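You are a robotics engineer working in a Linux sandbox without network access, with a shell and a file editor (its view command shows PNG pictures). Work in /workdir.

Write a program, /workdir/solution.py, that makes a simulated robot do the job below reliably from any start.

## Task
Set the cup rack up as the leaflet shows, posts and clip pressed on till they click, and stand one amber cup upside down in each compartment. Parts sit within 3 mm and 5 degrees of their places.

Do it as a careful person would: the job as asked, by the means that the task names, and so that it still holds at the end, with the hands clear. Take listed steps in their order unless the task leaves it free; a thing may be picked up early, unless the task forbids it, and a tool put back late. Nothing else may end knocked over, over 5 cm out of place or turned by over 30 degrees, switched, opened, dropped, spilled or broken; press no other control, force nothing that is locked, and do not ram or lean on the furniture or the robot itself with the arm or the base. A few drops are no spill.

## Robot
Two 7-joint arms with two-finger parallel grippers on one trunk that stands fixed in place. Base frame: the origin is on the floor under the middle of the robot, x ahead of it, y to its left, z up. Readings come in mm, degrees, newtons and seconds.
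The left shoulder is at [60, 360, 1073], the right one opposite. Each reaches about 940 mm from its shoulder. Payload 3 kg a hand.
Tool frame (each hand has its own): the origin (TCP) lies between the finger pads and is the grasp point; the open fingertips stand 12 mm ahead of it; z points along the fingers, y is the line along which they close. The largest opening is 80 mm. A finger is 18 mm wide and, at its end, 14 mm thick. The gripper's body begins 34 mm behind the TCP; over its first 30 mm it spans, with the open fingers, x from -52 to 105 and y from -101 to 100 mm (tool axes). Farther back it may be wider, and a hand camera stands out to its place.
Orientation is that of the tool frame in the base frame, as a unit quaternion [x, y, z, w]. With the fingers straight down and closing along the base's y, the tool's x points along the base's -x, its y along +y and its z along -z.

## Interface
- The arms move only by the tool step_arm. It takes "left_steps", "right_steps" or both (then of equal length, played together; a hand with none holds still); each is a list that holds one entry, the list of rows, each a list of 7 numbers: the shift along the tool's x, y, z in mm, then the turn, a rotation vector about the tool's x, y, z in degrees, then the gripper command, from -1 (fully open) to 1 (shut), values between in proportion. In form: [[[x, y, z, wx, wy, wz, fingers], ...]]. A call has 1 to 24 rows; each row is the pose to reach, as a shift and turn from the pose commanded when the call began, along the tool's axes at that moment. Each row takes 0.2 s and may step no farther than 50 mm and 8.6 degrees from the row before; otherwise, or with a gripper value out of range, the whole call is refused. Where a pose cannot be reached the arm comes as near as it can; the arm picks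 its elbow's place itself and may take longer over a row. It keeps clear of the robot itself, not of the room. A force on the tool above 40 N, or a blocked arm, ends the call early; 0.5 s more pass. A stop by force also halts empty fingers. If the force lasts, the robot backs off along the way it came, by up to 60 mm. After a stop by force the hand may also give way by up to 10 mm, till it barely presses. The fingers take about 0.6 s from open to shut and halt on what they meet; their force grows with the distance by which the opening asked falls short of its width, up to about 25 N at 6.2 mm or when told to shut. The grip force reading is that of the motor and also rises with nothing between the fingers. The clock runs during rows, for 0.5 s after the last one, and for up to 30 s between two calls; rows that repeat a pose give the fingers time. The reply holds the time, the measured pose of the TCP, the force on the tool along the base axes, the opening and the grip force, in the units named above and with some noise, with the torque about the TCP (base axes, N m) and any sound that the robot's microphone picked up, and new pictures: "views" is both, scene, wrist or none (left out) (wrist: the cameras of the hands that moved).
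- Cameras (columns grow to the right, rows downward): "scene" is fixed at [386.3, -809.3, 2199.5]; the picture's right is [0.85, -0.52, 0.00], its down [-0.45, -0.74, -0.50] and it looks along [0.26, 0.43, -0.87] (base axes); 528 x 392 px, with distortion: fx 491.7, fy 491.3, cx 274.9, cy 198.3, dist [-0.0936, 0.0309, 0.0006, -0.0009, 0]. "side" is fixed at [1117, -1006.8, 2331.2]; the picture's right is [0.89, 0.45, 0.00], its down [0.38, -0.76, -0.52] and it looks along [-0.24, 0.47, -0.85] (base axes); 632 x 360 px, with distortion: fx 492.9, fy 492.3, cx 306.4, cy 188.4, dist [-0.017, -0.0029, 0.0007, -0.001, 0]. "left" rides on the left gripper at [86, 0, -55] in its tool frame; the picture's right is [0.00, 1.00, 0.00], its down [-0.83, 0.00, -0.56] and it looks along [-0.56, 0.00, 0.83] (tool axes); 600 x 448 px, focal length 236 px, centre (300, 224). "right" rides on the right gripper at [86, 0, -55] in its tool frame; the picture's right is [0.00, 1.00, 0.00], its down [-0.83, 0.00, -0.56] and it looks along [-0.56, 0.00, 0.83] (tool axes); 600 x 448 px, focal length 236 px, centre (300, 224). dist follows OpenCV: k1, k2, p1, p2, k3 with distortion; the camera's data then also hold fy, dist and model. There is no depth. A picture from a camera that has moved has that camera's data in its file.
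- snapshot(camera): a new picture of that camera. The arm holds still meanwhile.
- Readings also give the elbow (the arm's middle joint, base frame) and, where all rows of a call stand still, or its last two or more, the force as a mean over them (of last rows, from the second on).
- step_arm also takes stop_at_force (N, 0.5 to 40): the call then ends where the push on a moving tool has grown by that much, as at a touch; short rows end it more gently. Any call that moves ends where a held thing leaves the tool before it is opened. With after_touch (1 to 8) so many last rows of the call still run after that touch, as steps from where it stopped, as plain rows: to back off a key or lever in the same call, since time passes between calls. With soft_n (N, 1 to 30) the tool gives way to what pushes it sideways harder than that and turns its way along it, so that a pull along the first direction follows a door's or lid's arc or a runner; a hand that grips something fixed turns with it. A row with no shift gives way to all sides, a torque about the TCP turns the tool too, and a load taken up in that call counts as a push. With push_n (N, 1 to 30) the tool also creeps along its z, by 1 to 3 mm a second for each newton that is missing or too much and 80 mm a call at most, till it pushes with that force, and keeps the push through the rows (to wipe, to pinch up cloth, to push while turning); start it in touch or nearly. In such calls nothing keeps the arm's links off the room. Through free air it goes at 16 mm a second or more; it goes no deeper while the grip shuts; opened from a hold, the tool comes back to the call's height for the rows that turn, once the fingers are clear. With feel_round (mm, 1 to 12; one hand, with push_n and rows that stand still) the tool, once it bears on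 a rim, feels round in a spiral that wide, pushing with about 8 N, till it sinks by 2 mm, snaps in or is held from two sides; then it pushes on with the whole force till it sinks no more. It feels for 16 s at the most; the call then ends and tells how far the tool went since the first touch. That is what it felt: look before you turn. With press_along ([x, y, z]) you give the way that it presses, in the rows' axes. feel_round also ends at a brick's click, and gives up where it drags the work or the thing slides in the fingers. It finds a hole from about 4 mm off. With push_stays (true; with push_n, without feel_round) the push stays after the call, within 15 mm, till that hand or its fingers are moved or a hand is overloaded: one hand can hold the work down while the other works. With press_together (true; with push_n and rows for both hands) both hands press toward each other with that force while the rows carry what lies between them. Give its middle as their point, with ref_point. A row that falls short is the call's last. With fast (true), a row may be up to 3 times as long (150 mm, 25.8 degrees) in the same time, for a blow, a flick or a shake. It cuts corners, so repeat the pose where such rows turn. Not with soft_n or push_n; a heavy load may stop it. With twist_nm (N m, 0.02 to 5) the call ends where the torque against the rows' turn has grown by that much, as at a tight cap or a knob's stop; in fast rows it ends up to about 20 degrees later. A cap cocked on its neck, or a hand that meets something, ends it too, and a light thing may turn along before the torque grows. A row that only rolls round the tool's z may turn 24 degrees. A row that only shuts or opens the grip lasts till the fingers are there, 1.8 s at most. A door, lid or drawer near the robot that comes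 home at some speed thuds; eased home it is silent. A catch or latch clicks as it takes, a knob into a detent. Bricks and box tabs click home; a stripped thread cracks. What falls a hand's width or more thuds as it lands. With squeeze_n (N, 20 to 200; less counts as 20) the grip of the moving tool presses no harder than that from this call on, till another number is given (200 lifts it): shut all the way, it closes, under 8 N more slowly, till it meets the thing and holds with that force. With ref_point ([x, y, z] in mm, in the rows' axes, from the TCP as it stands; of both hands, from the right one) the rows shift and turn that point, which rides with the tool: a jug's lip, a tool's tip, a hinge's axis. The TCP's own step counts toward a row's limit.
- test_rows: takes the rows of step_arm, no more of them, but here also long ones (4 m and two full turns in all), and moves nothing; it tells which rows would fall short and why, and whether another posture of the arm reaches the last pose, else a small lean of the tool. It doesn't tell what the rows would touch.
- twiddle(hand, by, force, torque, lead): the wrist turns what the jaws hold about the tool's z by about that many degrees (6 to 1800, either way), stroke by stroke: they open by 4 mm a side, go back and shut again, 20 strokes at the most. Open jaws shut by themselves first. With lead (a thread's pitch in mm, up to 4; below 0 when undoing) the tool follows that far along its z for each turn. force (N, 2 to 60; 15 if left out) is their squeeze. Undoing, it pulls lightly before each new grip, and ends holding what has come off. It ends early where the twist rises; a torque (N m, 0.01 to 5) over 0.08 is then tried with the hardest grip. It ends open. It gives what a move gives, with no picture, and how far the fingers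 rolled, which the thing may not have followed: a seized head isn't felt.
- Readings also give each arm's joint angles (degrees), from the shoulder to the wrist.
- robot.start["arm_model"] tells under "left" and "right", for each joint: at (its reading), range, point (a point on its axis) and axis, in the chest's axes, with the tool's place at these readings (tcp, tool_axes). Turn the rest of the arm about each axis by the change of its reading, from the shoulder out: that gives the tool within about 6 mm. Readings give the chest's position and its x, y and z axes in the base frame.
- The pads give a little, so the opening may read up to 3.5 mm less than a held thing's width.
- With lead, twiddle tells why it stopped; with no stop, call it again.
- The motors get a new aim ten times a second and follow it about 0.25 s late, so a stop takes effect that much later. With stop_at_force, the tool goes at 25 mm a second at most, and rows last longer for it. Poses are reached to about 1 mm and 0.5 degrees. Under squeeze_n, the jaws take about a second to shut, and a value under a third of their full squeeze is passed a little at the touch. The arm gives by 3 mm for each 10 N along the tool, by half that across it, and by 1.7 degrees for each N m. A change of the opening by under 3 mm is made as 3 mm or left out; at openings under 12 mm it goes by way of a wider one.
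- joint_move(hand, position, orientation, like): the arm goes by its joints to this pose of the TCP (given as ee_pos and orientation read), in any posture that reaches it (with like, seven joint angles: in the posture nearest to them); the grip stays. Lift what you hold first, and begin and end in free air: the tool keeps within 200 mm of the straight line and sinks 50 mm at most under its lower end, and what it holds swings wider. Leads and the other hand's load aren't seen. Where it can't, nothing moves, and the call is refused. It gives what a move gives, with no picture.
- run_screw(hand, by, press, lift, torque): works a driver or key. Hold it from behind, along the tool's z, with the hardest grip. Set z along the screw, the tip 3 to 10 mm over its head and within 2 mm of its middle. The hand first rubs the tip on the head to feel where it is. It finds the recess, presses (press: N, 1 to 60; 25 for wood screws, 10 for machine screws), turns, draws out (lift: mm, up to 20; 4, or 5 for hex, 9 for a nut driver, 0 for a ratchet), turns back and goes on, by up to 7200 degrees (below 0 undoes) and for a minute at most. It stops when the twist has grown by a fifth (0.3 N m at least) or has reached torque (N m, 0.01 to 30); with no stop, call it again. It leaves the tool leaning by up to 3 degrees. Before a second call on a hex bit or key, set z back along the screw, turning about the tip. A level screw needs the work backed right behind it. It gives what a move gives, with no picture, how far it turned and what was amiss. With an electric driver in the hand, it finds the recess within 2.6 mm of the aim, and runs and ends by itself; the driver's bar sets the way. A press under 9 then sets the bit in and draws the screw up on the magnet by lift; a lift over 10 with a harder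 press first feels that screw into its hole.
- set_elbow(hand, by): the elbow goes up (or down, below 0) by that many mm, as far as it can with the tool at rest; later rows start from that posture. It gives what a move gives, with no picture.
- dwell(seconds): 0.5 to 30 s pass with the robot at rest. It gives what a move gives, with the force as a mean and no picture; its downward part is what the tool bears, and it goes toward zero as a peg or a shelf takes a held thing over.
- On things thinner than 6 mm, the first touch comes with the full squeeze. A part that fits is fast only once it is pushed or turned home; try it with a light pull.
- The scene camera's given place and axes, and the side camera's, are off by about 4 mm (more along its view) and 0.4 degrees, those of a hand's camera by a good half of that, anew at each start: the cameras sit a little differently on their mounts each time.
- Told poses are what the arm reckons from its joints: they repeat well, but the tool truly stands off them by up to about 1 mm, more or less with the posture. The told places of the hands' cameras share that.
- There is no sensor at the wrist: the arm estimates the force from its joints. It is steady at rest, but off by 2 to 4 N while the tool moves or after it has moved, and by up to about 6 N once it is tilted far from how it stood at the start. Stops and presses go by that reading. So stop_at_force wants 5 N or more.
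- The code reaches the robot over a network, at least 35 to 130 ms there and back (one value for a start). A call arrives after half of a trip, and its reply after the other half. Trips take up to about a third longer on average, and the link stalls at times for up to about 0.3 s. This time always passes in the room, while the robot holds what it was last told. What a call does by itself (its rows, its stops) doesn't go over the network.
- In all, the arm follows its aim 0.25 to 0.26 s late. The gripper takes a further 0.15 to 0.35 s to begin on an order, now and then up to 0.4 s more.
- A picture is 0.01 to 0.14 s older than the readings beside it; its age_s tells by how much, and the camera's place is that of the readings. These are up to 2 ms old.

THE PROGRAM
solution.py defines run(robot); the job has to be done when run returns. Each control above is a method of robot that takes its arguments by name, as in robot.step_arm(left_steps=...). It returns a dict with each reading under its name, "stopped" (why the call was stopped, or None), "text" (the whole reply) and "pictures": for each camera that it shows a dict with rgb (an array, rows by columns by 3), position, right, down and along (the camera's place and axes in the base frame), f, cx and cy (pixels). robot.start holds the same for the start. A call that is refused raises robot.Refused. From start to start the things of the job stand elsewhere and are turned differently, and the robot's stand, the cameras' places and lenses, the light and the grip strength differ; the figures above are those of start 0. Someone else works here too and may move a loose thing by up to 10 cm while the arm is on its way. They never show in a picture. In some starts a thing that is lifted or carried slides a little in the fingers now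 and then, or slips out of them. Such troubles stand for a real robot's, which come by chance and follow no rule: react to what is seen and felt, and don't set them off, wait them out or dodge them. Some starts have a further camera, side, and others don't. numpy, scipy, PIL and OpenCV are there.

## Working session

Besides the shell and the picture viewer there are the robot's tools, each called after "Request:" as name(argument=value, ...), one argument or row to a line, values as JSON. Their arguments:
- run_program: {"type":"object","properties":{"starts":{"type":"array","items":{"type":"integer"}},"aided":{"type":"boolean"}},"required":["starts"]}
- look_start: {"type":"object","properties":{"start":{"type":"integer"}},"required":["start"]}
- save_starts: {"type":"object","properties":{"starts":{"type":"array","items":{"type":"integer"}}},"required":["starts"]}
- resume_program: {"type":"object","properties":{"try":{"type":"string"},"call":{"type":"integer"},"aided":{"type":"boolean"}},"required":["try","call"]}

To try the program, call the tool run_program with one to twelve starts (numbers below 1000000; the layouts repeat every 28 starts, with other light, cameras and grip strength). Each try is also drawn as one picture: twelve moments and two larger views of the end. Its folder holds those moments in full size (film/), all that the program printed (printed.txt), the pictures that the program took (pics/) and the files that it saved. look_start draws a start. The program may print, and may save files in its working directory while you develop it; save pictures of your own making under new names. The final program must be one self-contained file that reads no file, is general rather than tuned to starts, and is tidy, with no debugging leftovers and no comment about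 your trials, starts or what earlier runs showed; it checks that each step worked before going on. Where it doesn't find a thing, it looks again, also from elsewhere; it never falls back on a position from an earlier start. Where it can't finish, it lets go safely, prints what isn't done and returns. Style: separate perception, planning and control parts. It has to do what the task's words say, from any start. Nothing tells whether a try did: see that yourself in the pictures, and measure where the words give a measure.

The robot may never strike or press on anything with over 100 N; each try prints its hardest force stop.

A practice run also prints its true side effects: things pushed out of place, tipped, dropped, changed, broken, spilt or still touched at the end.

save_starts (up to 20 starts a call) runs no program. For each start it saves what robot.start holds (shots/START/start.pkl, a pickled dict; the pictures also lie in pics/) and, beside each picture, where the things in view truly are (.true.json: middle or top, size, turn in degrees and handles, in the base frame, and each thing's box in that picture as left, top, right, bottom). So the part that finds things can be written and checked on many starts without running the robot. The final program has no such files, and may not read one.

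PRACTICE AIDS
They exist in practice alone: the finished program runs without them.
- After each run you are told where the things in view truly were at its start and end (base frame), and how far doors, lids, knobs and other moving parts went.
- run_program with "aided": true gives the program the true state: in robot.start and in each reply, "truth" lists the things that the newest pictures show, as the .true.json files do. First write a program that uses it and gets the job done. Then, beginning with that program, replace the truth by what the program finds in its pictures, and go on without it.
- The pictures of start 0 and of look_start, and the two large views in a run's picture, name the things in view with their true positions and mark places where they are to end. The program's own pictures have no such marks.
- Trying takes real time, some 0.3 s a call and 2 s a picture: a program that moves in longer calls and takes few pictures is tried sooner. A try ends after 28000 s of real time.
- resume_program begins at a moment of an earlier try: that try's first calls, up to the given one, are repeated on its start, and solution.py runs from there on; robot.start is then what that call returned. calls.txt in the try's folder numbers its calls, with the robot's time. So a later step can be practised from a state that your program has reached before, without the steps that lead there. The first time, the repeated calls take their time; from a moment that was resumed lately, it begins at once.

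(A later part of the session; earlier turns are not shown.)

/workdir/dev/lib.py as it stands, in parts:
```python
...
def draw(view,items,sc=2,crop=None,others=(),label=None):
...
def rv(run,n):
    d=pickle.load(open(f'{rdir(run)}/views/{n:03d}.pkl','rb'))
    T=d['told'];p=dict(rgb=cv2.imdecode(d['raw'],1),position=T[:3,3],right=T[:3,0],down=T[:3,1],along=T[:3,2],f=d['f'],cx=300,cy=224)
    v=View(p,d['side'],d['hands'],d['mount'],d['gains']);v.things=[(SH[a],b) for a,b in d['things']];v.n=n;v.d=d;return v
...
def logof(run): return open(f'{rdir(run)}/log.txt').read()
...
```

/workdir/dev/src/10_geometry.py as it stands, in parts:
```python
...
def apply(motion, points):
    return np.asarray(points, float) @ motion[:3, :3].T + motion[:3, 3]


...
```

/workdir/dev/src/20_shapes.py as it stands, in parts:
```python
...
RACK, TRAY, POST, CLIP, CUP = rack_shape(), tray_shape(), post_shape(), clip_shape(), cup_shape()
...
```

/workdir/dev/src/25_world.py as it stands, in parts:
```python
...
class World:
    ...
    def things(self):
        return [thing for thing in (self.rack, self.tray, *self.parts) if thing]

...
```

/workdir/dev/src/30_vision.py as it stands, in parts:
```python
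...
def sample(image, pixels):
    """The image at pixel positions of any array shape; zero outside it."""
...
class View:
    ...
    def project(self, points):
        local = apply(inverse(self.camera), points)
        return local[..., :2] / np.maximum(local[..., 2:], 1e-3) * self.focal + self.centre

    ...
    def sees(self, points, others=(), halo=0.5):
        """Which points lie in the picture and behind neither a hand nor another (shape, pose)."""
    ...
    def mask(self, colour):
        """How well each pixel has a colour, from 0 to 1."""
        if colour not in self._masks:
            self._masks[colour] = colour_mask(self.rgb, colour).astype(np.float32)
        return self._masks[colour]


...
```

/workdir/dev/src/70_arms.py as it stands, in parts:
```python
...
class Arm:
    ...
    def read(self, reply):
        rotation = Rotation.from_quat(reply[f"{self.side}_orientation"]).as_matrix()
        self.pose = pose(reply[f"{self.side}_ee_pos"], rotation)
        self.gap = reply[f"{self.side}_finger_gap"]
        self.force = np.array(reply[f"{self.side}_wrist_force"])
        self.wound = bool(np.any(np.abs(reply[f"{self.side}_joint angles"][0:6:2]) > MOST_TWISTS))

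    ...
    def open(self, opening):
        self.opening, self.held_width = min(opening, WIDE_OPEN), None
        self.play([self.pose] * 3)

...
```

Request:
run_program(
  starts=[1,3,5,7,9,11,13,15],
  aided=true,
)

```text
start 1: the program ran to its end; ended at 1498 s after 656 calls; force stops 0; side effects: none; picture: runs/024_start1/film.png
truly, at the start (base frame, mm): cup rack middle [799.0, -142.0, 771.0], turned -90.0 degrees; long divider middle [767.0, 209.0, 770.0], turned -106.0 degrees; long divider middle [813.0, 196.0, 770.0], turned -106.0 degrees; short divider middle [860.0, 183.0, 770.0], turned -106.0 degrees; short divider middle [906.0, 170.0, 770.0], turned -106.0 degrees; amber cup middle [855.0, -336.0, 796.0], turned -90.0 degrees; amber cup middle [855.0, -420.0, 796.0], turned -90.0 degrees; amber cup middle [855.0, -504.0, 796.0], turned -90.0 degrees; amber cup middle [775.0, -336.0, 796.0], turned -90.0 degrees; amber cup middle [775.0, -420.0, 796.0], turned -90.0 degrees; amber cup middle [775.0, -504.0, 796.0], turned -90.0 degrees; amber cup middle [695.0, -336.0, 796.0], turned -90.0 degrees; amber cup middle [695.0, -420.0, 796.0], turned -90.0 degrees; amber cup middle [695.0, -504.0, 796.0], turned -90.0 degrees; stacking post middle [739.0, 334.0, 778.0], turned -106.0 degrees; stacking post middle [725.0, 286.0, 778.0], turned -106.0 degrees
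truly, at the end (base frame, mm): cup rack middle [799.0, -121.0, 771.0], turned -90.0 degrees; long divider middle [762.0, -121.0, 768.0], turned -90.0 degrees; long divider middle [835.0, -121.0, 768.0], turned -90.0 degrees; short divider middle [798.0, -164.0, 768.0], turned -180.0 degrees; short divider middle [798.0, -78.0, 768.0], turned 0.0 degrees; amber cup middle [725.0, -34.0, 792.0], turned -74.0 degrees; amber cup middle [726.0, -120.0, 792.0], turned -44.0 degrees; amber cup middle [726.0, -207.0, 792.0], turned -60.0 degrees; amber cup middle [872.0, -34.0, 792.0], turned -89.0 degrees; amber cup middle [871.0, -207.0, 792.0], turned -59.0 degrees; amber cup middle [798.0, -207.0, 792.0], turned -129.0 degrees; amber cup middle [871.0, -120.0, 792.0], turned -90.0 degrees; amber cup middle [798.0, -33.0, 792.0], turned -104.0 degrees; amber cup middle [799.0, -121.0, 792.0], turned -44.0 degrees; stacking post middle [694.0, -246.0, 821.0], turned -155.0 degrees; stacking post middle [693.0, 4.0, 821.0], turned -137.0 degrees
drawing the rack near: the load slipped in the left hand
near left post: the load slipped in the left hand
near right post: the load slipped in the left hand
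clip: the load slipped in the left hand
clip: no clip is in sight and within reach
clip: no clip is in sight and within reach
far left cup: the fingers shut to 13 mm instead of 6 mm
middle left cup: the load slipped in the right hand
middle right cup: the load slipped in the right hand
The rack is set up and filled.
calls 656 wall 1879

start 3: the program ran to its end; ended at 794 s after 356 calls; force stops 0; side effects: cup rack post on the floor; picture: runs/024_start3/film.png
truly, at the start (base frame, mm): cup rack middle [797.0, -124.0, 771.0], turned -95.0 degrees; long divider middle [729.0, 200.0, 770.0], turned -87.0 degrees; long divider middle [777.0, 202.0, 770.0], turned -87.0 degrees; short divider middle [825.0, 204.0, 770.0], turned -87.0 degrees; short divider middle [873.0, 206.0, 770.0], turned -87.0 degrees; amber cup middle [852.0, -331.0, 796.0], turned -89.0 degrees; amber cup middle [854.0, -415.0, 796.0], turned -89.0 degrees; amber cup middle [856.0, -499.0, 796.0], turned -89.0 degrees; amber cup middle [772.0, -332.0, 796.0], turned -89.0 degrees; amber cup middle [774.0, -416.0, 796.0], turned -89.0 degrees; amber cup middle [776.0, -500.0, 796.0], turned -89.0 degrees; amber cup middle [692.0, -334.0, 796.0], turned -89.0 degrees; amber cup middle [694.0, -418.0, 796.0], turned -89.0 degrees; amber cup middle [696.0, -502.0, 796.0], turned -89.0 degrees; stacking post middle [662.0, 309.0, 778.0], turned -87.0 degrees; stacking post middle [665.0, 259.0, 778.0], turned -87.0 degrees
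truly, at the end (base frame, mm): cup rack middle [796.0, -124.0, 771.0], turned -91.0 degrees; long divider middle [832.0, -124.0, 768.0], turned -91.0 degrees; long divider middle [760.0, -123.0, 768.0], turned -91.0 degrees; short divider middle [795.0, -167.0, 768.0], turned 179.0 degrees; short divider middle [796.0, -81.0, 768.0], turned -1.0 degrees; amber cup middle [852.0, -331.0, 796.0], turned -89.0 degrees; amber cup middle [854.0, -415.0, 796.0], turned -89.0 degrees; amber cup middle [856.0, -499.0, 796.0], turned -89.0 degrees; amber cup middle [772.0, -332.0, 796.0], turned -89.0 degrees; amber cup middle [774.0, -416.0, 796.0], turned -89.0 degrees; amber cup middle [776.0, -500.0, 796.0], turned -89.0 degrees; amber cup middle [692.0, -334.0, 796.0], turned -89.0 degrees; amber cup middle [694.0, -418.0, 796.0], turned -89.0 degrees; amber cup middle [696.0, -502.0, 796.0], turned -89.0 degrees; stacking post middle [692.0, 2.0, 821.0], turned -120.0 degrees; stacking post middle [281.0, 109.0, 9.0], turned 135.0 degrees
far long divider: the load slipped in the left hand
far long divider: the load slipped in the left hand
right short divider: the short divider is not where it was
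left short divider: the rack is not where it was
near left post: the load slipped in the left hand
near right post: no post is in sight and within reach
near right post: no post is in sight and within reach
near right post: no post is in sight and within reach
near right post: no post is in sight and within reach
near right post: no post is in sight and within reach
near right post: no post is in sight and within reach
Not done: near right post; clip; far left cup; far middle cup; far right cup; middle left cup; middle middle cup; middle right cup; near left cup; near middle cup; near right cup
calls 356 wall 1101

start 5: the program ran to its end; ended at 1098 s after 486 calls; force stops 0; side effects: none; picture: runs/024_start5/film.png
truly, at the start (base frame, mm): cup rack middle [773.0, -122.0, 771.0], turned -87.0 degrees; long divider middle [750.0, 193.0, 770.0], turned -91.0 degrees; long divider middle [798.0, 192.0, 770.0], turned -91.0 degrees; short divider middle [846.0, 191.0, 770.0], turned -91.0 degrees; short divider middle [894.0, 189.0, 770.0], turned -91.0 degrees; amber cup middle [870.0, -341.0, 796.0], turned -96.0 degrees; amber cup middle [861.0, -425.0, 796.0], turned -96.0 degrees; amber cup middle [852.0, -508.0, 796.0], turned -96.0 degrees; amber cup middle [791.0, -333.0, 796.0], turned -96.0 degrees; amber cup middle [782.0, -416.0, 796.0], turned -96.0 degrees; amber cup middle [773.0, -500.0, 796.0], turned -96.0 degrees; amber cup middle [711.0, -324.0, 796.0], turned -96.0 degrees; amber cup middle [702.0, -408.0, 796.0], turned -96.0 degrees; amber cup middle [693.0, -491.0, 796.0], turned -96.0 degrees; stacking post middle [691.0, 307.0, 778.0], turned -91.0 degrees; stacking post middle [690.0, 257.0, 778.0],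 turned -91.0 degrees
truly, at the end (base frame, mm): cup rack middle [771.0, -122.0, 771.0], turned -90.0 degrees; long divider middle [735.0, -121.0, 768.0], turned -90.0 degrees; long divider middle [807.0, -122.0, 768.0], turned -90.0 degrees; short divider middle [771.0, -165.0, 768.0], turned 180.0 degrees; short divider middle [771.0, -79.0, 768.0], turned 0.0 degrees; amber cup middle [698.0, -121.0, 792.0], turned -67.0 degrees; amber cup middle [698.0, -35.0, 792.0], turned -127.0 degrees; amber cup middle [697.0, -208.0, 792.0], turned -66.0 degrees; amber cup middle [845.0, -123.0, 792.0], turned -96.0 degrees; amber cup middle [772.0, -34.0, 792.0], turned 82.0 degrees; amber cup middle [771.0, -208.0, 792.0], turned -111.0 degrees; amber cup middle [845.0, -36.0, 792.0], turned -112.0 degrees; amber cup middle [844.0, -209.0, 792.0], turned -37.0 degrees; amber cup middle [771.0, -122.0, 792.0], turned -66.0 degrees; stacking post middle [665.0, -246.0, 821.0], turned -135.0 degrees; stacking post middle [667.0, 4.0, 821.0], turned -98.0 degrees
drawing the rack near: the load slipped in the left hand
near left post: the load slipped in the left hand
far left cup: the fingers shut to 13 mm instead of 6 mm
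far right cup: the load slipped in the right hand
middle middle cup: the load slipped in the right hand
The rack is set up and filled.
calls 486 wall 1390

start 7: the program ran to its end; ended at 1121 s after 388 calls; force stops 0; side effects: none; picture: runs/024_start7/film.png
truly, at the start (base frame, mm): cup rack middle [771.0, -128.0, 771.0], turned -93.0 degrees; long divider middle [737.0, 218.0, 770.0], turned -99.0 degrees; long divider middle [785.0, 210.0, 770.0], turned -99.0 degrees; short divider middle [832.0, 203.0, 770.0], turned -99.0 degrees; short divider middle [880.0, 195.0, 770.0], turned -99.0 degrees; amber cup middle [855.0, -336.0, 796.0], turned -90.0 degrees; amber cup middle [855.0, -420.0, 796.0], turned -90.0 degrees; amber cup middle [855.0, -504.0, 796.0], turned -90.0 degrees; amber cup middle [775.0, -336.0, 796.0], turned -90.0 degrees; amber cup middle [775.0, -420.0, 796.0], turned -90.0 degrees; amber cup middle [775.0, -504.0, 796.0], turned -90.0 degrees; amber cup middle [695.0, -336.0, 796.0], turned -90.0 degrees; amber cup middle [695.0, -420.0, 796.0], turned -90.0 degrees; amber cup middle [695.0, -504.0, 796.0], turned -90.0 degrees; stacking post middle [694.0, 338.0, 778.0], turned -99.0 degrees; stacking post middle [686.0, 289.0, 778.0], turned -99.0 degrees
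truly, at the end (base frame, mm): cup rack middle [770.0, -121.0, 771.0], turned -90.0 degrees; long divider middle [733.0, -122.0, 768.0], turned -90.0 degrees; long divider middle [761.0, 204.0, 758.0], turned -106.0 degrees; short divider middle [838.0, 198.0, 770.0], turned -106.0 degrees; short divider middle [882.0, 186.0, 770.0], turned -106.0 degrees; amber cup middle [855.0, -336.0, 796.0], turned -90.0 degrees; amber cup middle [855.0, -420.0, 796.0], turned -90.0 degrees; amber cup middle [855.0, -504.0, 796.0], turned -90.0 degrees; amber cup middle [775.0, -336.0, 796.0], turned -90.0 degrees; amber cup middle [775.0, -420.0, 796.0], turned -90.0 degrees; amber cup middle [775.0, -504.0, 796.0], turned -90.0 degrees; amber cup middle [695.0, -336.0, 796.0], turned -90.0 degrees; amber cup middle [695.0, -420.0, 796.0], turned -90.0 degrees; amber cup middle [695.0, -504.0, 796.0], turned -90.0 degrees; stacking post middle [715.0, 343.0, 778.0], turned -108.0 degrees; stacking post middle [701.0, 295.0, 778.0], turned -107.0 degrees
far long divider: the load slipped in the left hand
far long divider: the fingers shut to 52 mm instead of 44 mm
far long divider: the fingers shut to 0 mm instead of 4 mm
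far long divider: the fingers shut to 51 mm instead of 44 mm
far long divider: the fingers shut to 8 mm instead of 44 mm
far long divider: the fingers shut to 8 mm instead of 4 mm
near long divider: the fingers shut to 10 mm instead of 4 mm
near long divider: the fingers shut to 9 mm instead of 4 mm
near long divider: the fingers shut to 11 mm instead of 4 mm
near long divider: the fingers met something on their way down
near long divider: the fingers shut to 9 mm instead of 4 mm
Not done: far long divider; right short divider; left short divider; far right post; far left post; near left post; near right post; clip; far left cup; far middle cup; far right cup; middle left cup; middle middle cup; middle right cup; near left cup; near middle cup; near right cup
calls 388 wall 1519

start 9: the program ran to its end; ended at 1085 s after 496 calls; force stops 0; side effects: none; picture: runs/024_start9/film.png
truly, at the start (base frame, mm): cup rack middle [813.0, -128.0, 771.0], turned -83.0 degrees; long divider middle [731.0, 195.0, 770.0], turned -80.0 degrees; long divider middle [778.0, 203.0, 770.0], turned -80.0 degrees; short divider middle [826.0, 211.0, 770.0], turned -80.0 degrees; short divider middle [873.0, 219.0, 770.0], turned -80.0 degrees; amber cup middle [855.0, -336.0, 796.0], turned -90.0 degrees; amber cup middle [855.0, -420.0, 796.0], turned -90.0 degrees; amber cup middle [855.0, -504.0, 796.0], turned -90.0 degrees; amber cup middle [775.0, -336.0, 796.0], turned -90.0 degrees; amber cup middle [775.0, -420.0, 796.0], turned -90.0 degrees; amber cup middle [775.0, -504.0, 796.0], turned -90.0 degrees; amber cup middle [695.0, -336.0, 796.0], turned -90.0 degrees; amber cup middle [695.0, -420.0, 796.0], turned -90.0 degrees; amber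 cup middle [695.0, -504.0, 796.0], turned -90.0 degrees; stacking post middle [651.0, 294.0, 778.0], turned -80.0 degrees; stacking post middle [659.0, 245.0, 778.0], turned -80.0 degrees
truly, at the end (base frame, mm): cup rack middle [811.0, -123.0, 771.0], turned -90.0 degrees; long divider middle [847.0, -123.0, 768.0], turned -90.0 degrees; long divider middle [775.0, -123.0, 768.0], turned -90.0 degrees; short divider middle [811.0, -166.0, 768.0], turned 180.0 degrees; short divider middle [811.0, -80.0, 768.0], turned 0.0 degrees; amber cup middle [738.0, -36.0, 792.0], turned -75.0 degrees; amber cup middle [738.0, -123.0, 792.0], turned -45.0 degrees; amber cup middle [738.0, -210.0, 792.0], turned -60.0 degrees; amber cup middle [885.0, -36.0, 792.0], turned 20.0 degrees; amber cup middle [884.0, -210.0, 792.0], turned -46.0 degrees; amber cup middle [811.0, -209.0, 792.0], turned -105.0 degrees; amber cup middle [884.0, -123.0, 792.0], turned -90.0 degrees; amber cup middle [810.0, -36.0, 792.0], turned -30.0 degrees; amber cup middle [811.0, -123.0, 792.0], turned -45.0 degrees; stacking post middle [706.0, -248.0, 821.0], turned -121.0 degrees; stacking post middle [706.0, 2.0, 821.0], turned -75.0 degrees
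far long divider: the rack is not where it was
far left post: the load slipped in the left hand
far left cup: the fingers shut to 13 mm instead of 6 mm
far left cup: the load slipped in the right hand
far right cup: the load slipped in the right hand
The rack is set up and filled.
calls 496 wall 1433

start 11: the program ran to its end; ended at 1127 s after 514 calls; force stops 0; side effects: none; picture: runs/024_start11/film.png
truly, at the start (base frame, mm): cup rack middle [795.0, -126.0, 771.0], turned -91.0 degrees; long divider middle [731.0, 215.0, 770.0], turned -83.0 degrees; long divider middle [779.0, 220.0, 770.0], turned -83.0 degrees; short divider middle [827.0, 226.0, 770.0], turned -83.0 degrees; short divider middle [874.0, 231.0, 770.0], turned -83.0 degrees; amber cup middle [855.0, -336.0, 796.0], turned -90.0 degrees; amber cup middle [855.0, -420.0, 796.0], turned -90.0 degrees; amber cup middle [855.0, -504.0, 796.0], turned -90.0 degrees; amber cup middle [775.0, -336.0, 796.0], turned -90.0 degrees; amber cup middle [775.0, -420.0, 796.0], turned -90.0 degrees; amber cup middle [775.0, -504.0, 796.0], turned -90.0 degrees; amber cup middle [695.0, -336.0, 796.0], turned -90.0 degrees; amber cup middle [695.0, -420.0, 796.0], turned -90.0 degrees; amber cup middle [695.0, -504.0, 796.0], turned -90.0 degrees; stacking post middle [657.0, 319.0, 778.0], turned -83.0 degrees; stacking post middle [663.0, 269.0, 778.0], turned -83.0 degrees
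truly, at the end (base frame, mm): cup rack middle [793.0, -124.0, 771.0], turned -90.0 degrees; long divider middle [829.0, -124.0, 768.0], turned -90.0 degrees; long divider middle [757.0, -123.0, 768.0], turned -90.0 degrees; short divider middle [793.0, -167.0, 768.0], turned 180.0 degrees; short divider middle [793.0, -80.0, 768.0], turned 0.0 degrees; amber cup middle [720.0, -36.0, 792.0], turned -60.0 degrees; amber cup middle [719.0, -123.0, 792.0], turned -45.0 degrees; amber cup middle [720.0, -210.0, 792.0], turned -60.0 degrees; amber cup middle [866.0, -37.0, 792.0], turned 1.0 degrees; amber cup middle [866.0, -210.0, 792.0], turned -104.0 degrees; amber cup middle [793.0, -210.0, 792.0], turned -105.0 degrees; amber cup middle [867.0, -123.0, 792.0], turned -91.0 degrees; amber cup middle [792.0, -38.0, 792.0], turned -30.0 degrees; amber cup middle [793.0, -124.0, 792.0], turned -45.0 degrees; stacking post middle [689.0, 2.0, 821.0], turned -120.0 degrees; stacking post middle [899.0, 1.0, 821.0], turned -75.0 degrees
far left post: the load slipped in the left hand
far left cup: the fingers shut to 13 mm instead of 6 mm
far left cup: the load slipped in the right hand
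far right cup: the load slipped in the right hand
The rack is set up and filled.
calls 514 wall 1462

start 13: the program ran to its end; ended at 818 s after 315 calls; force stops 0; side effects: none; picture: runs/024_start13/film.png
truly, at the start (base frame, mm): cup rack middle [789.0, -124.0, 771.0], turned -98.0 degrees; long divider middle [755.0, 187.0, 770.0], turned -92.0 degrees; long divider middle [803.0, 185.0, 770.0], turned -92.0 degrees; short divider middle [851.0, 184.0, 770.0], turned -92.0 degrees; short divider middle [899.0, 182.0, 770.0], turned -92.0 degrees; amber cup middle [855.0, -336.0, 796.0], turned -90.0 degrees; amber cup middle [855.0, -420.0, 796.0], turned -90.0 degrees; amber cup middle [855.0, -504.0, 796.0], turned -90.0 degrees; amber cup middle [775.0, -336.0, 796.0], turned -90.0 degrees; amber cup middle [775.0, -420.0, 796.0], turned -90.0 degrees; amber cup middle [775.0, -504.0, 796.0], turned -90.0 degrees; amber cup middle [695.0, -336.0, 796.0], turned -90.0 degrees; amber cup middle [695.0, -420.0, 796.0], turned -90.0 degrees; amber cup middle [695.0, -504.0, 796.0], turned -90.0 degrees; stacking post middle [697.0, 301.0, 778.0], turned -92.0 degrees; stacking post middle [695.0, 251.0, 778.0], turned -92.0 degrees
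truly, at the end (base frame, mm): cup rack middle [843.0, -131.0, 771.0], turned -98.0 degrees; long divider middle [879.0, -135.0, 768.0], turned -98.0 degrees; long divider middle [661.0, -122.0, 762.0], turned 88.0 degrees; short divider middle [842.0, 159.0, 770.0], turned -108.0 degrees; short divider middle [888.0, 147.0, 770.0], turned -108.0 degrees; amber cup middle [855.0, -336.0, 796.0], turned -90.0 degrees; amber cup middle [855.0, -420.0, 796.0], turned -90.0 degrees; amber cup middle [855.0, -504.0, 796.0], turned -90.0 degrees; amber cup middle [775.0, -336.0, 796.0], turned -90.0 degrees; amber cup middle [775.0, -420.0, 796.0], turned -90.0 degrees; amber cup middle [775.0, -504.0, 796.0], turned -90.0 degrees; amber cup middle [695.0, -336.0, 796.0], turned -90.0 degrees; amber cup middle [695.0, -420.0, 796.0], turned -90.0 degrees; amber cup middle [695.0, -504.0, 796.0], turned -90.0 degrees; stacking post middle [728.0, 316.0, 778.0], turned -109.0 degrees; stacking post middle [712.0, 268.0, 778.0], turned -110.0 degrees
drawing the rack near: the rack is not where it was
drawing the rack near: the rack is not where it was
drawing the rack near: the rack is not where it was
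drawing the rack near: the rack is not where it was
drawing the rack near: the rack is not where it was
drawing the rack near: the rack is not where it was
near long divider: the load slipped in the left hand
near long divider: the long divider is not where it was
near long divider: the long divider is not where it was
near long divider: the fingers shut to 26 mm instead of 44 mm
looking again: the left arm fell short
near long divider: the fingers shut to 11 mm instead of 44 mm
looking again: the left arm fell short
near long divider: the load slipped in the left hand
looking again: the left arm fell short
Not done: near long divider; right short divider; left short divider; far right post; far left post; near left post; near right post; clip; far left cup; far middle cup; far right cup; middle left cup; middle middle cup; middle right cup; near left cup; near middle cup; near right cup
calls 315 wall 1131

start 15: the program ran to its end; ended at 874 s after 426 calls; force stops 0; side effects: none; picture: runs/024_start15/film.png
truly, at the start (base frame, mm): cup rack middle [758.0, -131.0, 771.0], turned -90.0 degrees; long divider middle [749.0, 197.0, 770.0], turned -93.0 degrees; long divider middle [797.0, 195.0, 770.0], turned -93.0 degrees; short divider middle [845.0, 192.0, 770.0], turned -93.0 degrees; short divider middle [893.0, 190.0, 770.0], turned -93.0 degrees; amber cup middle [859.0, -345.0, 796.0], turned -95.0 degrees; amber cup middle [852.0, -428.0, 796.0], turned -95.0 degrees; amber cup middle [844.0, -512.0, 796.0], turned -95.0 degrees; amber cup middle [779.0, -338.0, 796.0], turned -95.0 degrees; amber cup middle [772.0, -421.0, 796.0], turned -95.0 degrees; amber cup middle [765.0, -505.0, 796.0], turned -95.0 degrees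; amber cup middle [700.0, -331.0, 796.0], turned -95.0 degrees; amber cup middle [692.0, -414.0, 796.0], turned -95.0 degrees; amber cup middle [685.0, -498.0, 796.0], turned -95.0 degrees; stacking post middle [693.0, 312.0, 778.0], turned -93.0 degrees; stacking post middle [690.0, 262.0, 778.0], turned -93.0 degrees
truly, at the end (base frame, mm): cup rack middle [756.0, -124.0, 771.0], turned -90.0 degrees; long divider middle [720.0, -124.0, 768.0], turned -90.0 degrees; long divider middle [792.0, -124.0, 768.0], turned -90.0 degrees; short divider middle [755.0, -167.0, 768.0], turned 180.0 degrees; short divider middle [756.0, -82.0, 768.0], turned 0.0 degrees; amber cup middle [684.0, -37.0, 792.0], turned -65.0 degrees; amber cup middle [683.0, -124.0, 792.0], turned -49.0 degrees; amber cup middle [683.0, -210.0, 792.0], turned -65.0 degrees; amber cup middle [830.0, -38.0, 792.0], turned -95.0 degrees; amber cup middle [828.0, -211.0, 792.0], turned -36.0 degrees; amber cup middle [756.0, -211.0, 792.0], turned -110.0 degrees; amber cup middle [830.0, -125.0, 792.0], turned -96.0 degrees; amber cup middle [757.0, -37.0, 792.0], turned -95.0 degrees; amber cup middle [755.0, -125.0, 792.0], turned -59.0 degrees; stacking post middle [651.0, -249.0, 821.0], turned -136.0 degrees; stacking post middle [652.0, 1.0, 821.0], turned -76.0 degrees
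clip: the load slipped in the left hand
far left cup: the fingers shut to 13 mm instead of 6 mm
far middle cup: the load slipped in the right hand
middle middle cup: the load slipped in the right hand
The rack is set up and filled.
calls 426 wall 1158
```

```bash
cd /workdir/dev; grep -n -B4 "TROUBLE the rack is not" ../runs/024_start13/log.txt | grep "rack \[\|look" | cut -c1-150 | head -8; echo; for d in ../runs/02[0-4]_*; do [ -f $d/log.txt ] && grep -A1 "look . draw_near/take" $d/log.txt | grep " rack" | head -1 | awk -v d=${d##*start} '{printf "%s:%s/%s ", d, $(NF-1), $(NF-4)}'; done; echo; sed -n 1,75p src/30_vision.py
```

```text
38-#19 look R draw_near/take
39-    NO rack [ 789.6 -123.8  740.4] -7.5 d [ 0.8  1.3 -0.1  0.1  0.1  0.1] s 0.56 568 c 0.68 0.44
85-#34 look R draw_near/take
86-    NO rack [ 789.5 -124.1  740.1] -7.5 d [ 0.5 -0.4 -0.4  0.1  0.1  0. ] s 0.57 568 c 0.68 0.44
135-#49 look R draw_near/take
136-    NO rack [ 789.4 -124.   740.4] -7.6 d [ 0.6 -0.4 -0.1  0.1  0.1 -0. ] s 0.56 568 c 0.72 0.44
184-#64 look R draw_near/take
185-    NO rack [ 789.5 -123.9  740.3] -7.6 d [ 0.4  0.  -0.2  0.1  0.1 -0. ] s 0.49 564 c 0.7 0.47

100:0.96/0.68 101:0.92/0.68 90:0.95/0.66 91:0.96/0.63 92:0.73/0.64 93:0.96/0.69 94:0.95/0.72 95:0.96/0.69 96:0.63/0.55 97:0.48/0.22 98:0.95/0.67 99:0.82/0.65 23:0.82/0.66 24:0.96/0.68 25:0.92/0.67 102:0.56/0.31 103:0.91/0.68 104:0.92/0.71 105:0.96/0.6 106:0.97/0.66 107:0.94/0.69 108:0.92/0.73 109:0.96/0.7 110:0.96/0.62 111:0.81/0.65 112:0.96/0.68 113:0.97/0.64 1:0.8/0.64 11:0.92/0.67 13:0.68/0.56 15:0.95/0.63 3:0.81/0.42 5:0.97/0.73 7:0.91/0.61 9:0.97/0.71 
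# ======================================================================================
# Perception: pictures, colours and the fitting of shapes to edges
# ======================================================================================

def ramp(values, low, high):
    return np.clip((values - low) / (high - low), 0, 1)


def sample(image, pixels):
    """The image at pixel positions of any array shape; zero outside it."""
    flat = np.clip(pixels.reshape(-1, 2), -9, 9999).astype(np.float32)
    padded = np.zeros((-(-max(len(flat), 1) // 512) * 512, 2), np.float32)
    padded[:len(flat)] = flat
    values = cv2.remap(image, padded.reshape(-1, 512, 2), None, cv2.INTER_LINEAR)
    return values.reshape(-1, *image.shape[2:])[:len(flat)].reshape(*pixels.shape[:-1], *image.shape[2:])


class View:
    """A picture of a hand camera, with the hands as they stood when it was taken."""

    def __init__(self, picture, side, hands, mount=np.eye(4), gains=np.ones(3)):
        axes = Rotation.from_matrix(np.array([picture[k] for k in ("right", "down", "along")], float).T)
        self.told = pose(picture["position"], axes.as_matrix())
        self.focal = picture["f"]
        self.centre = np.array([picture["cx"], picture["cy"]]) - 0.5
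        self.side, self.hands = side, hands
        self.tool, self.gap = hands[side]
        self.raw = np.asarray(picture["rgb"])[..., :3]
        self.correct(mount, gains)

    def correct(self, mount, gains):
        """Applies the camera's mounting error (a pose in the tool frame) and its white balance."""
        self.camera = self.tool @ mount @ inverse(self.tool) @ self.told
        self.rgb = cv2.GaussianBlur(np.minimum(self.raw * np.float32(gains / np.min(gains)), 255), (0, 0), 0.6)
        self._masks = {}

    def displace(self, motion):
        self.camera = motion @ self.camera

    @property
    def eye(self):
        return self.camera[:3, 3]

    def project(self, points):
        local = apply(inverse(self.camera), points)
        return local[..., :2] / np.maximum(local[..., 2:], 1e-3) * self.focal + self.centre

    def onto_level(self, pixels, z):
        """Where the rays through the pixels meet a level plane."""
        rays = np.c_[(pixels - self.centre) / self.focal, np.ones(len(pixels))] @ self.camera[:3, :3].T
        return self.eye + rays * (z - self.eye[2]) / np.minimum(rays[:, 2:], -1e-3)

    def framed(self, pixels, border=4):
        return np.all((pixels > border) & (pixels < np.array(self.raw.shape[1::-1]) - 1 - border), axis=-1)

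    def sees(self, points, others=(), halo=0.5):
        """Which points lie in the picture and behind neither a hand nor another (shape, pose)."""
        seen = self.framed(self.project(points))
        screens = [(hand_solids(gap, side != self.side), tool, 1.5 if side == self.side else 4.0)
                   for side, (tool, gap) in self.hands.items()]
        for solids, place, margin in screens + [(shape.solids, place, halo) for shape, place in others]:
            back = inverse(place)
            seen[seen] = ~hidden_by(solids, apply(back, self.eye), apply(back, points[seen]), margin)
        return seen

    def mask(self, colour):
        """How well each pixel has a colour, from 0 to 1."""
        if colour not in self._masks:
            self._masks[colour] = colour_mask(self.rgb, colour).astype(np.float32)
        return self._masks[colour]


# For each colour: the hues at which it fades in and out, and its least saturation.
COLOURS = {"tan": ((24, 32, 58, 75), 0.14), "orange": ((6, 12, 32, 38), 0.45), "amber": ((4, 10, 34, 40), 0.5),
           "red": ((-25, -15, 7, 12), 0.35), "green": ((65, 85, 160, 175), 0.22), "blue": ((195, 205, 255, 285), 0.22)}
```

```bash
cd /workdir/dev; sed -n 76,112p src/30_vision.py; grep -n "def find_level_thing" -A32 src/40_finding.py; cat > t15.py <<'E'
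from lib import *
import re
ims=[]
for run in((24,13),(20,96),(20,92),(24,3)):
    L=logof(run);n=int(re.search(r'#(\d+) look . draw_near/take',L).group(1));v=rv(run,n)
    im=draw(v,[v.things[0]],1,label=run);m=(v.mask('tan')[::-1,::-1,None]*np.ones(3)*255).astype(np.uint8)
    P=apply(v.things[0][1],RACK.body);P=P[v.sees(P)];hsv=cv2.cvtColor(sample(v.rgb,v.project(P))[None]/255,cv2.COLOR_RGB2HSV)[0]
    print(run,v.d['gains'],np.percentile(hsv,[5,25,50,75,95],axis=0).T.round(2).tolist())
    ims.append(cv2.resize(np.vstack([im,m]),None,fx=.5,fy=.5,interpolation=cv2.INTER_AREA))
cv2.imwrite('/tmp/a.png',np.hstack(ims)[...,::-1])
E
python3 t15.py | sed -E 's/([0-9]\.[0-9]{2})[0-9]+/\1/g'
```

```text
# How far the glow of the tray moves the hue of a shaded side.
GLOW = {"green": -22, "blue": 22}


def colour_mask(rgb, colour):
    hue, saturation, value = cv2.split(cv2.cvtColor(rgb, cv2.COLOR_RGB2HSV))
    glare = ramp(value, 235, 250)
    if colour == "glare":
        return glare
    if colour == "dark":
        return 1 - ramp(value, 70, 110)
    if colour == "grey":
        return 1 - ramp(saturation, 0.5, 0.7)
    hues, least = COLOURS[colour]
    hue = np.where(hue > 320, hue - 360, hue)
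    yellowed, paled = 10 * glare, 0.4 * least * glare
    glow = GLOW.get(colour, 0) * (1 - ramp(value, 80, 110))
    fit = ramp(hue - np.minimum(glow, 0), *hues[:2]) * (1 - ramp(hue - np.maximum(glow, yellowed), *hues[2:]))
    fit *= ramp(saturation + paled, least, least + 0.12)
    if colour == "tan":
        fit *= 1 - ramp(saturation + 0.3 * glare, 0.62, 0.78)
    return fit * ramp(value, 12, 30)


def colour_share(views, shape, place, others=()):
    """The share of a shape's visible body that has its colour, and the share that is visible."""
    points = apply(place, shape.body)
    values = [sample(view.mask(shape.colour), view.project(points[view.sees(points, others)])) for view in views]
    seen = max(len(v) for v in values) / len(points)
    return (float(np.concatenate(values).mean()) if seen else 0.0), seen


PROFILE_STEP = 0.5


@dataclass
class Sighting:
46:def find_level_thing(views, members, level, others=(), last_seen=None):
47-    """Searches the work area for the rack or the tray, the first of the members. Returns its pose and the fit."""
48-    shape = members[0][0]
49-    maps = [(view, evidence(view, shape.colour, level)) for view in views]
50-    xs, ys = [np.arange(low + 70, high - 70, 14) for low, high in WORK_AREA]
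51-    yaws = np.arange(-42, 43, 6.0) + (0 if last_seen is None else yaw_of(last_seen))
52-    poses = np.array(list(product(xs, ys, [level], yaws)))
53-    scores = rim_scores(maps, shape, poses, 24)
54-    peaks = np.flatnonzero(scores >= maximum_filter(scores.reshape(len(xs), len(ys), -1), 3).ravel())
55-    fine = np.array(list(product(np.arange(-21, 22, 3), np.arange(-21, 22, 3), [0], np.arange(-6, 6.1, 1.5))))
56-    results = [] if last_seen is None else [fit_pose(views, members, last_seen, ON_LEVEL, (9, 9, 0, 0, 0, 3), others)]
57-    for peak in peaks[np.argsort(-scores[peaks])[:3]]:
58-        near = poses[peak] + fine
59-        guess = upright(*near[np.argmax(rim_scores(maps, shape, near, 10))])
60-        for spans in ((8, 8, 0, 0, 0, 3), (32, 32, 0, 0, 0, 0), (17, 17, 0, 0, 0, 0), (4, 4, 4, 0, 0, 0)):
61-            guess, fit = fit_pose(views, members, guess, ON_LEVEL, spans, others)
62-        results.append((guess, fit))
63-    return max(results, key=lambda result: result[1].support * min(1, result[1].edges / 150))
64-
65-
66-def calibrate_mount(views, rack):
67-    """The mounting error of one hand's camera, from its finger pads and the level rack in its views."""
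68-    def seen_rack(view):
69-        return lambda x: view.tool @ inverse(nudge(x)) @ inverse(view.tool) @ rack @ nudge(x[6:])
70-
71-    sightings = [pads_sighting(view) for view in views] * 2 + [Sighting(v, RACK, seen_rack(v)) for v in views]
72-    fit = fit_edges(sightings, (2, 2, 2, 0.4, 0.4, 0.4, 5, 5, 5, 0.001, 0.001, 2))
73-    return nudge(fit.unknowns), rack @ nudge(fit.unknowns[6:])
74-
75-
76-def shift_of_mount(views):
77-    """A first estimate of a camera's mounting error, from the finger pads alone."""
78-    fit = fit_edges([pads_sighting(view) for view in views], (5, 5, 5, 0.01, 0.01, 0.01), (9, 6, 9, 0, 0, 0))
(24, 13) [0.99 0.98 1.03] [[35.04, 36.03, 37.14, 46.95, 59.57], [0.03, 0.08, 0.36, 0.39, 0.46], [0.42, 0.54, 0.7, 1.0, 1.0]]
(20, 96) [0.96 0.98 1.06] [[34.37, 36.03, 37.62, 79.96, 179.99], [0.0, 0.05, 0.35, 0.38, 0.49], [0.4, 0.57, 0.77, 1.0, 1.0]]
(20, 92) [1.01 0.99 1.01] [[33.9, 35.31, 36.66, 46.87, 61.22], [0.05, 0.14, 0.33, 0.37, 0.46], [0.36, 0.53, 0.68, 0.99, 0.99]]
(24, 3) [0.98 1.   1.02] [[35.7, 37.05, 38.18, 42.52, 142.6], [0.01, 0.23, 0.28, 0.33, 0.36], [0.54, 0.63, 0.85, 0.99, 1.0]]
```

View /tmp/a.png

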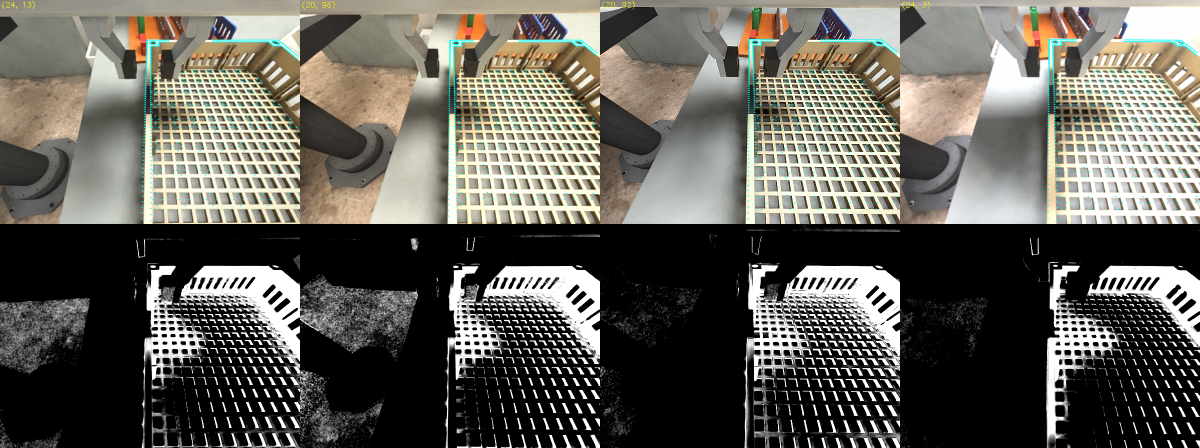

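```bash
cd /workdir/dev; cat > t16.py <<'E'
import re,glob,numpy as np,collections
rows=collections.defaultdict(list)
for f in sorted(glob.glob('../runs/0[12]*/log.txt')):
    if int(f.split('/')[2][:3])<14: continue
    L=open(f).read().split('\n');ctx=''
    for i,l in enumerate(L):
        m=re.match(r'#\d+ look . (\S+)',l)
        if m: ctx=m.group(1)
        m=re.match(r'\s+(ok|NO) (rack|tray) \[(.*?)\].* s (\S+) (\d+) c (\S+) (\S+)',l)
        if m: rows[ctx,m.group(2)].append((float(m.group(6)),float(m.group(4)),m.group(1),f.split('/')[2].replace('start','')))
for k,r in rows.items():
    if len(r)>15: print(k,len(r),' '.join(f'{c}/{s}{"" if o=="ok" else "!"}' +(f'({n})' if 'draw_near/take' in k and k[1]=='rack' else '') for c,s,o,n in sorted(set(r),key=lambda x:x[0]+x[1])[:(22 if k==('draw_near/take','rack') else 16)]))
E
python3 t16.py | cut -c1-520
```

```text
('calibrate/overviews', 'rack') 154 0.69/0.31 0.7/0.36 0.68/0.46 0.74/0.45 0.85/0.38 0.79/0.44 0.78/0.47 0.86/0.39 0.79/0.46 0.84/0.45 0.83/0.46 0.77/0.53 0.86/0.44 0.86/0.45 0.84/0.48 0.89/0.43
('survey/overviews', 'tray') 77 0.77/0.28 0.72/0.38 0.76/0.35 0.75/0.36 0.72/0.39 0.76/0.36 0.74/0.39 0.75/0.38 0.7/0.43 0.73/0.4 0.73/0.41 0.75/0.39 0.76/0.38 0.76/0.38 0.76/0.38 0.77/0.38
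('draw_near/take', 'rack') 105 0.25/0.24!(016_57) 0.48/0.22!(020_97) 0.39/0.33!(016_63) 0.49/0.3!(017_42) 0.56/0.31!(023_102) 0.6/0.29!(017_68) 0.63/0.55!(020_96) 0.7/0.49!(024_13) 0.69/0.54!(024_13) 0.81/0.42(024_3) 0.68/0.56!(024_13) 0.68/0.57!(024_13) 0.71/0.55!(024_13) 0.72/0.56!(024_13) 0.72/0.57(020_96) 0.91/0.45(024_1) 0.73/0.64(020_92) 0.96/0.42(023_113) 0.97/0.42(023_113) 0.95/0.45(024_15) 0.97/0.44(023_113) 0.8/0.64(024_1)
('draw_near/drag', 'rack') 92 0.65/0.37 0.88/0.43 0.73/0.6 0.73/0.64 0.97/0.41 0.76/0.62 0.97/0.42 0.94/0.46 0.97/0.45 0.95/0.48 0.96/0.47 0.92/0.51 0.97/0.48 0.93/0.52 0.97/0.49 0.88/0.63
('draw_near/take', 'tray') 83 0.84/0.35 0.89/0.33 0.93/0.32 1.0/0.29 0.91/0.43 0.92/0.44 1.0/0.38 0.92/0.46 0.93/0.45 0.93/0.47 0.96/0.44 1.0/0.41 0.99/0.42 1.0/0.41 0.99/0.42 1.0/0.42
('draw_near/drag', 'tray') 83 0.4/0.34 0.78/0.36 0.93/0.23 0.98/0.22 1.0/0.22 0.93/0.3 0.92/0.32 0.92/0.34 0.93/0.33 1.0/0.27 1.0/0.28 0.93/0.36 0.93/0.36 0.94/0.36 0.98/0.32 0.93/0.37
('fetch/take', 'tray') 702 0.7/0.24 0.75/0.21 0.61/0.38 0.71/0.3 0.82/0.2 0.8/0.27 0.83/0.3 0.92/0.23 0.93/0.23 0.92/0.26 0.94/0.25 0.91/0.29 0.89/0.32 0.96/0.26 0.97/0.25 1.0/0.23!
('insert/both_views', 'rack') 2810 0.36/0.09! 0.41/0.11! 0.42/0.13! 0.4/0.15! 0.34/0.32 0.36/0.31 0.45/0.23 0.28/0.41 0.39/0.31 0.38/0.33 0.4/0.31 0.47/0.24 0.31/0.41 0.41/0.32 0.4/0.34 0.43/0.31
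('attempt/both_views', 'rack') 516 0.46/0.31 0.49/0.34 0.53/0.32 0.58/0.29 0.59/0.28 0.51/0.36 0.57/0.34 0.45/0.46 0.52/0.43 0.52/0.44 0.64/0.33 0.56/0.42 0.64/0.35 0.55/0.44 0.57/0.43 0.56/0.45
('review_carrier/overviews', 'rack') 387 0.64/0.31 0.67/0.31 0.71/0.3 0.68/0.34 0.72/0.32 0.74/0.31 0.62/0.44 0.75/0.32 0.74/0.34 0.72/0.36 0.73/0.38 0.72/0.39 0.71/0.41 0.76/0.44 0.81/0.39 0.79/0.42
('slide_back/take', 'tray') 77 0.77/0.28 1.0/0.22 0.99/0.28 1.0/0.28 1.0/0.31 0.94/0.37 1.0/0.35 1.0/0.36 1.0/0.38 1.0/0.39 1.0/0.4 1.0/0.4 1.0/0.4 1.0/0.4 1.0/0.41 1.0/0.41
('slide_back/drag', 'tray') 77 0.46/0.08! 0.83/0.27 0.87/0.25 0.94/0.21 0.9/0.29 0.99/0.25 1.0/0.31 0.98/0.38 0.93/0.43 0.98/0.4 0.98/0.41 0.98/0.42 1.0/0.4 0.98/0.42 1.0/0.4 1.0/0.41
('slide_back/push', 'rack') 148 0.83/0.32 0.85/0.32 0.9/0.35 0.94/0.36 0.95/0.36 0.96/0.36 0.91/0.41 0.91/0.41 0.93/0.39 0.93/0.4 0.92/0.41 0.91/0.42 0.89/0.44 0.97/0.37 0.96/0.38 0.9/0.44
('review_carrier/overviews', 'tray') 272 0.75/0.28 0.8/0.24 0.8/0.3 0.81/0.29 0.83/0.28 0.8/0.34 0.82/0.34 0.89/0.27 0.94/0.23 0.87/0.32 0.93/0.26 0.95/0.25 0.88/0.33 0.93/0.28 0.95/0.26 0.97/0.25
('review/seek', 'tray') 196 0.67/0.36 0.76/0.31 0.76/0.32 0.75/0.38 0.91/0.22 0.83/0.32 0.9/0.26 0.81/0.36 0.9/0.28 0.85/0.34 0.92/0.28 0.91/0.3 0.81/0.41 0.85/0.38 0.78/0.45 0.86/0.38
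('review/seek', 'rack') 146 0.0/0.0! 0.0/0.0! 0.0/0.42! 0.83/0.19 0.87/0.17 0.82/0.25 0.68/0.41 0.84/0.26 0.8/0.35 0.66/0.51 0.85/0.33 0.85/0.34 0.71/0.48 0.75/0.45 0.78/0.42 0.86/0.35
('fetch/take', 'rack') 30 0.82/0.36 0.84/0.35 0.91/0.31 0.94/0.41 0.97/0.4 0.8/0.58 0.91/0.47 1.0/0.4 1.0/0.4 0.86/0.54 1.0/0.41 0.96/0.46 1.0/0.43 1.0/0.45 1.0/0.46 1.0/0.47
('let_go/both_views', 'rack') 1822 0.4/0.3 0.35/0.39 0.41/0.34 0.36/0.4 0.45/0.33 0.42/0.4 0.38/0.44 0.45/0.38 0.44/0.39 0.38/0.45 0.44/0.4 0.54/0.31 0.5/0.36 0.56/0.31 0.53/0.34 0.56/0.32
```

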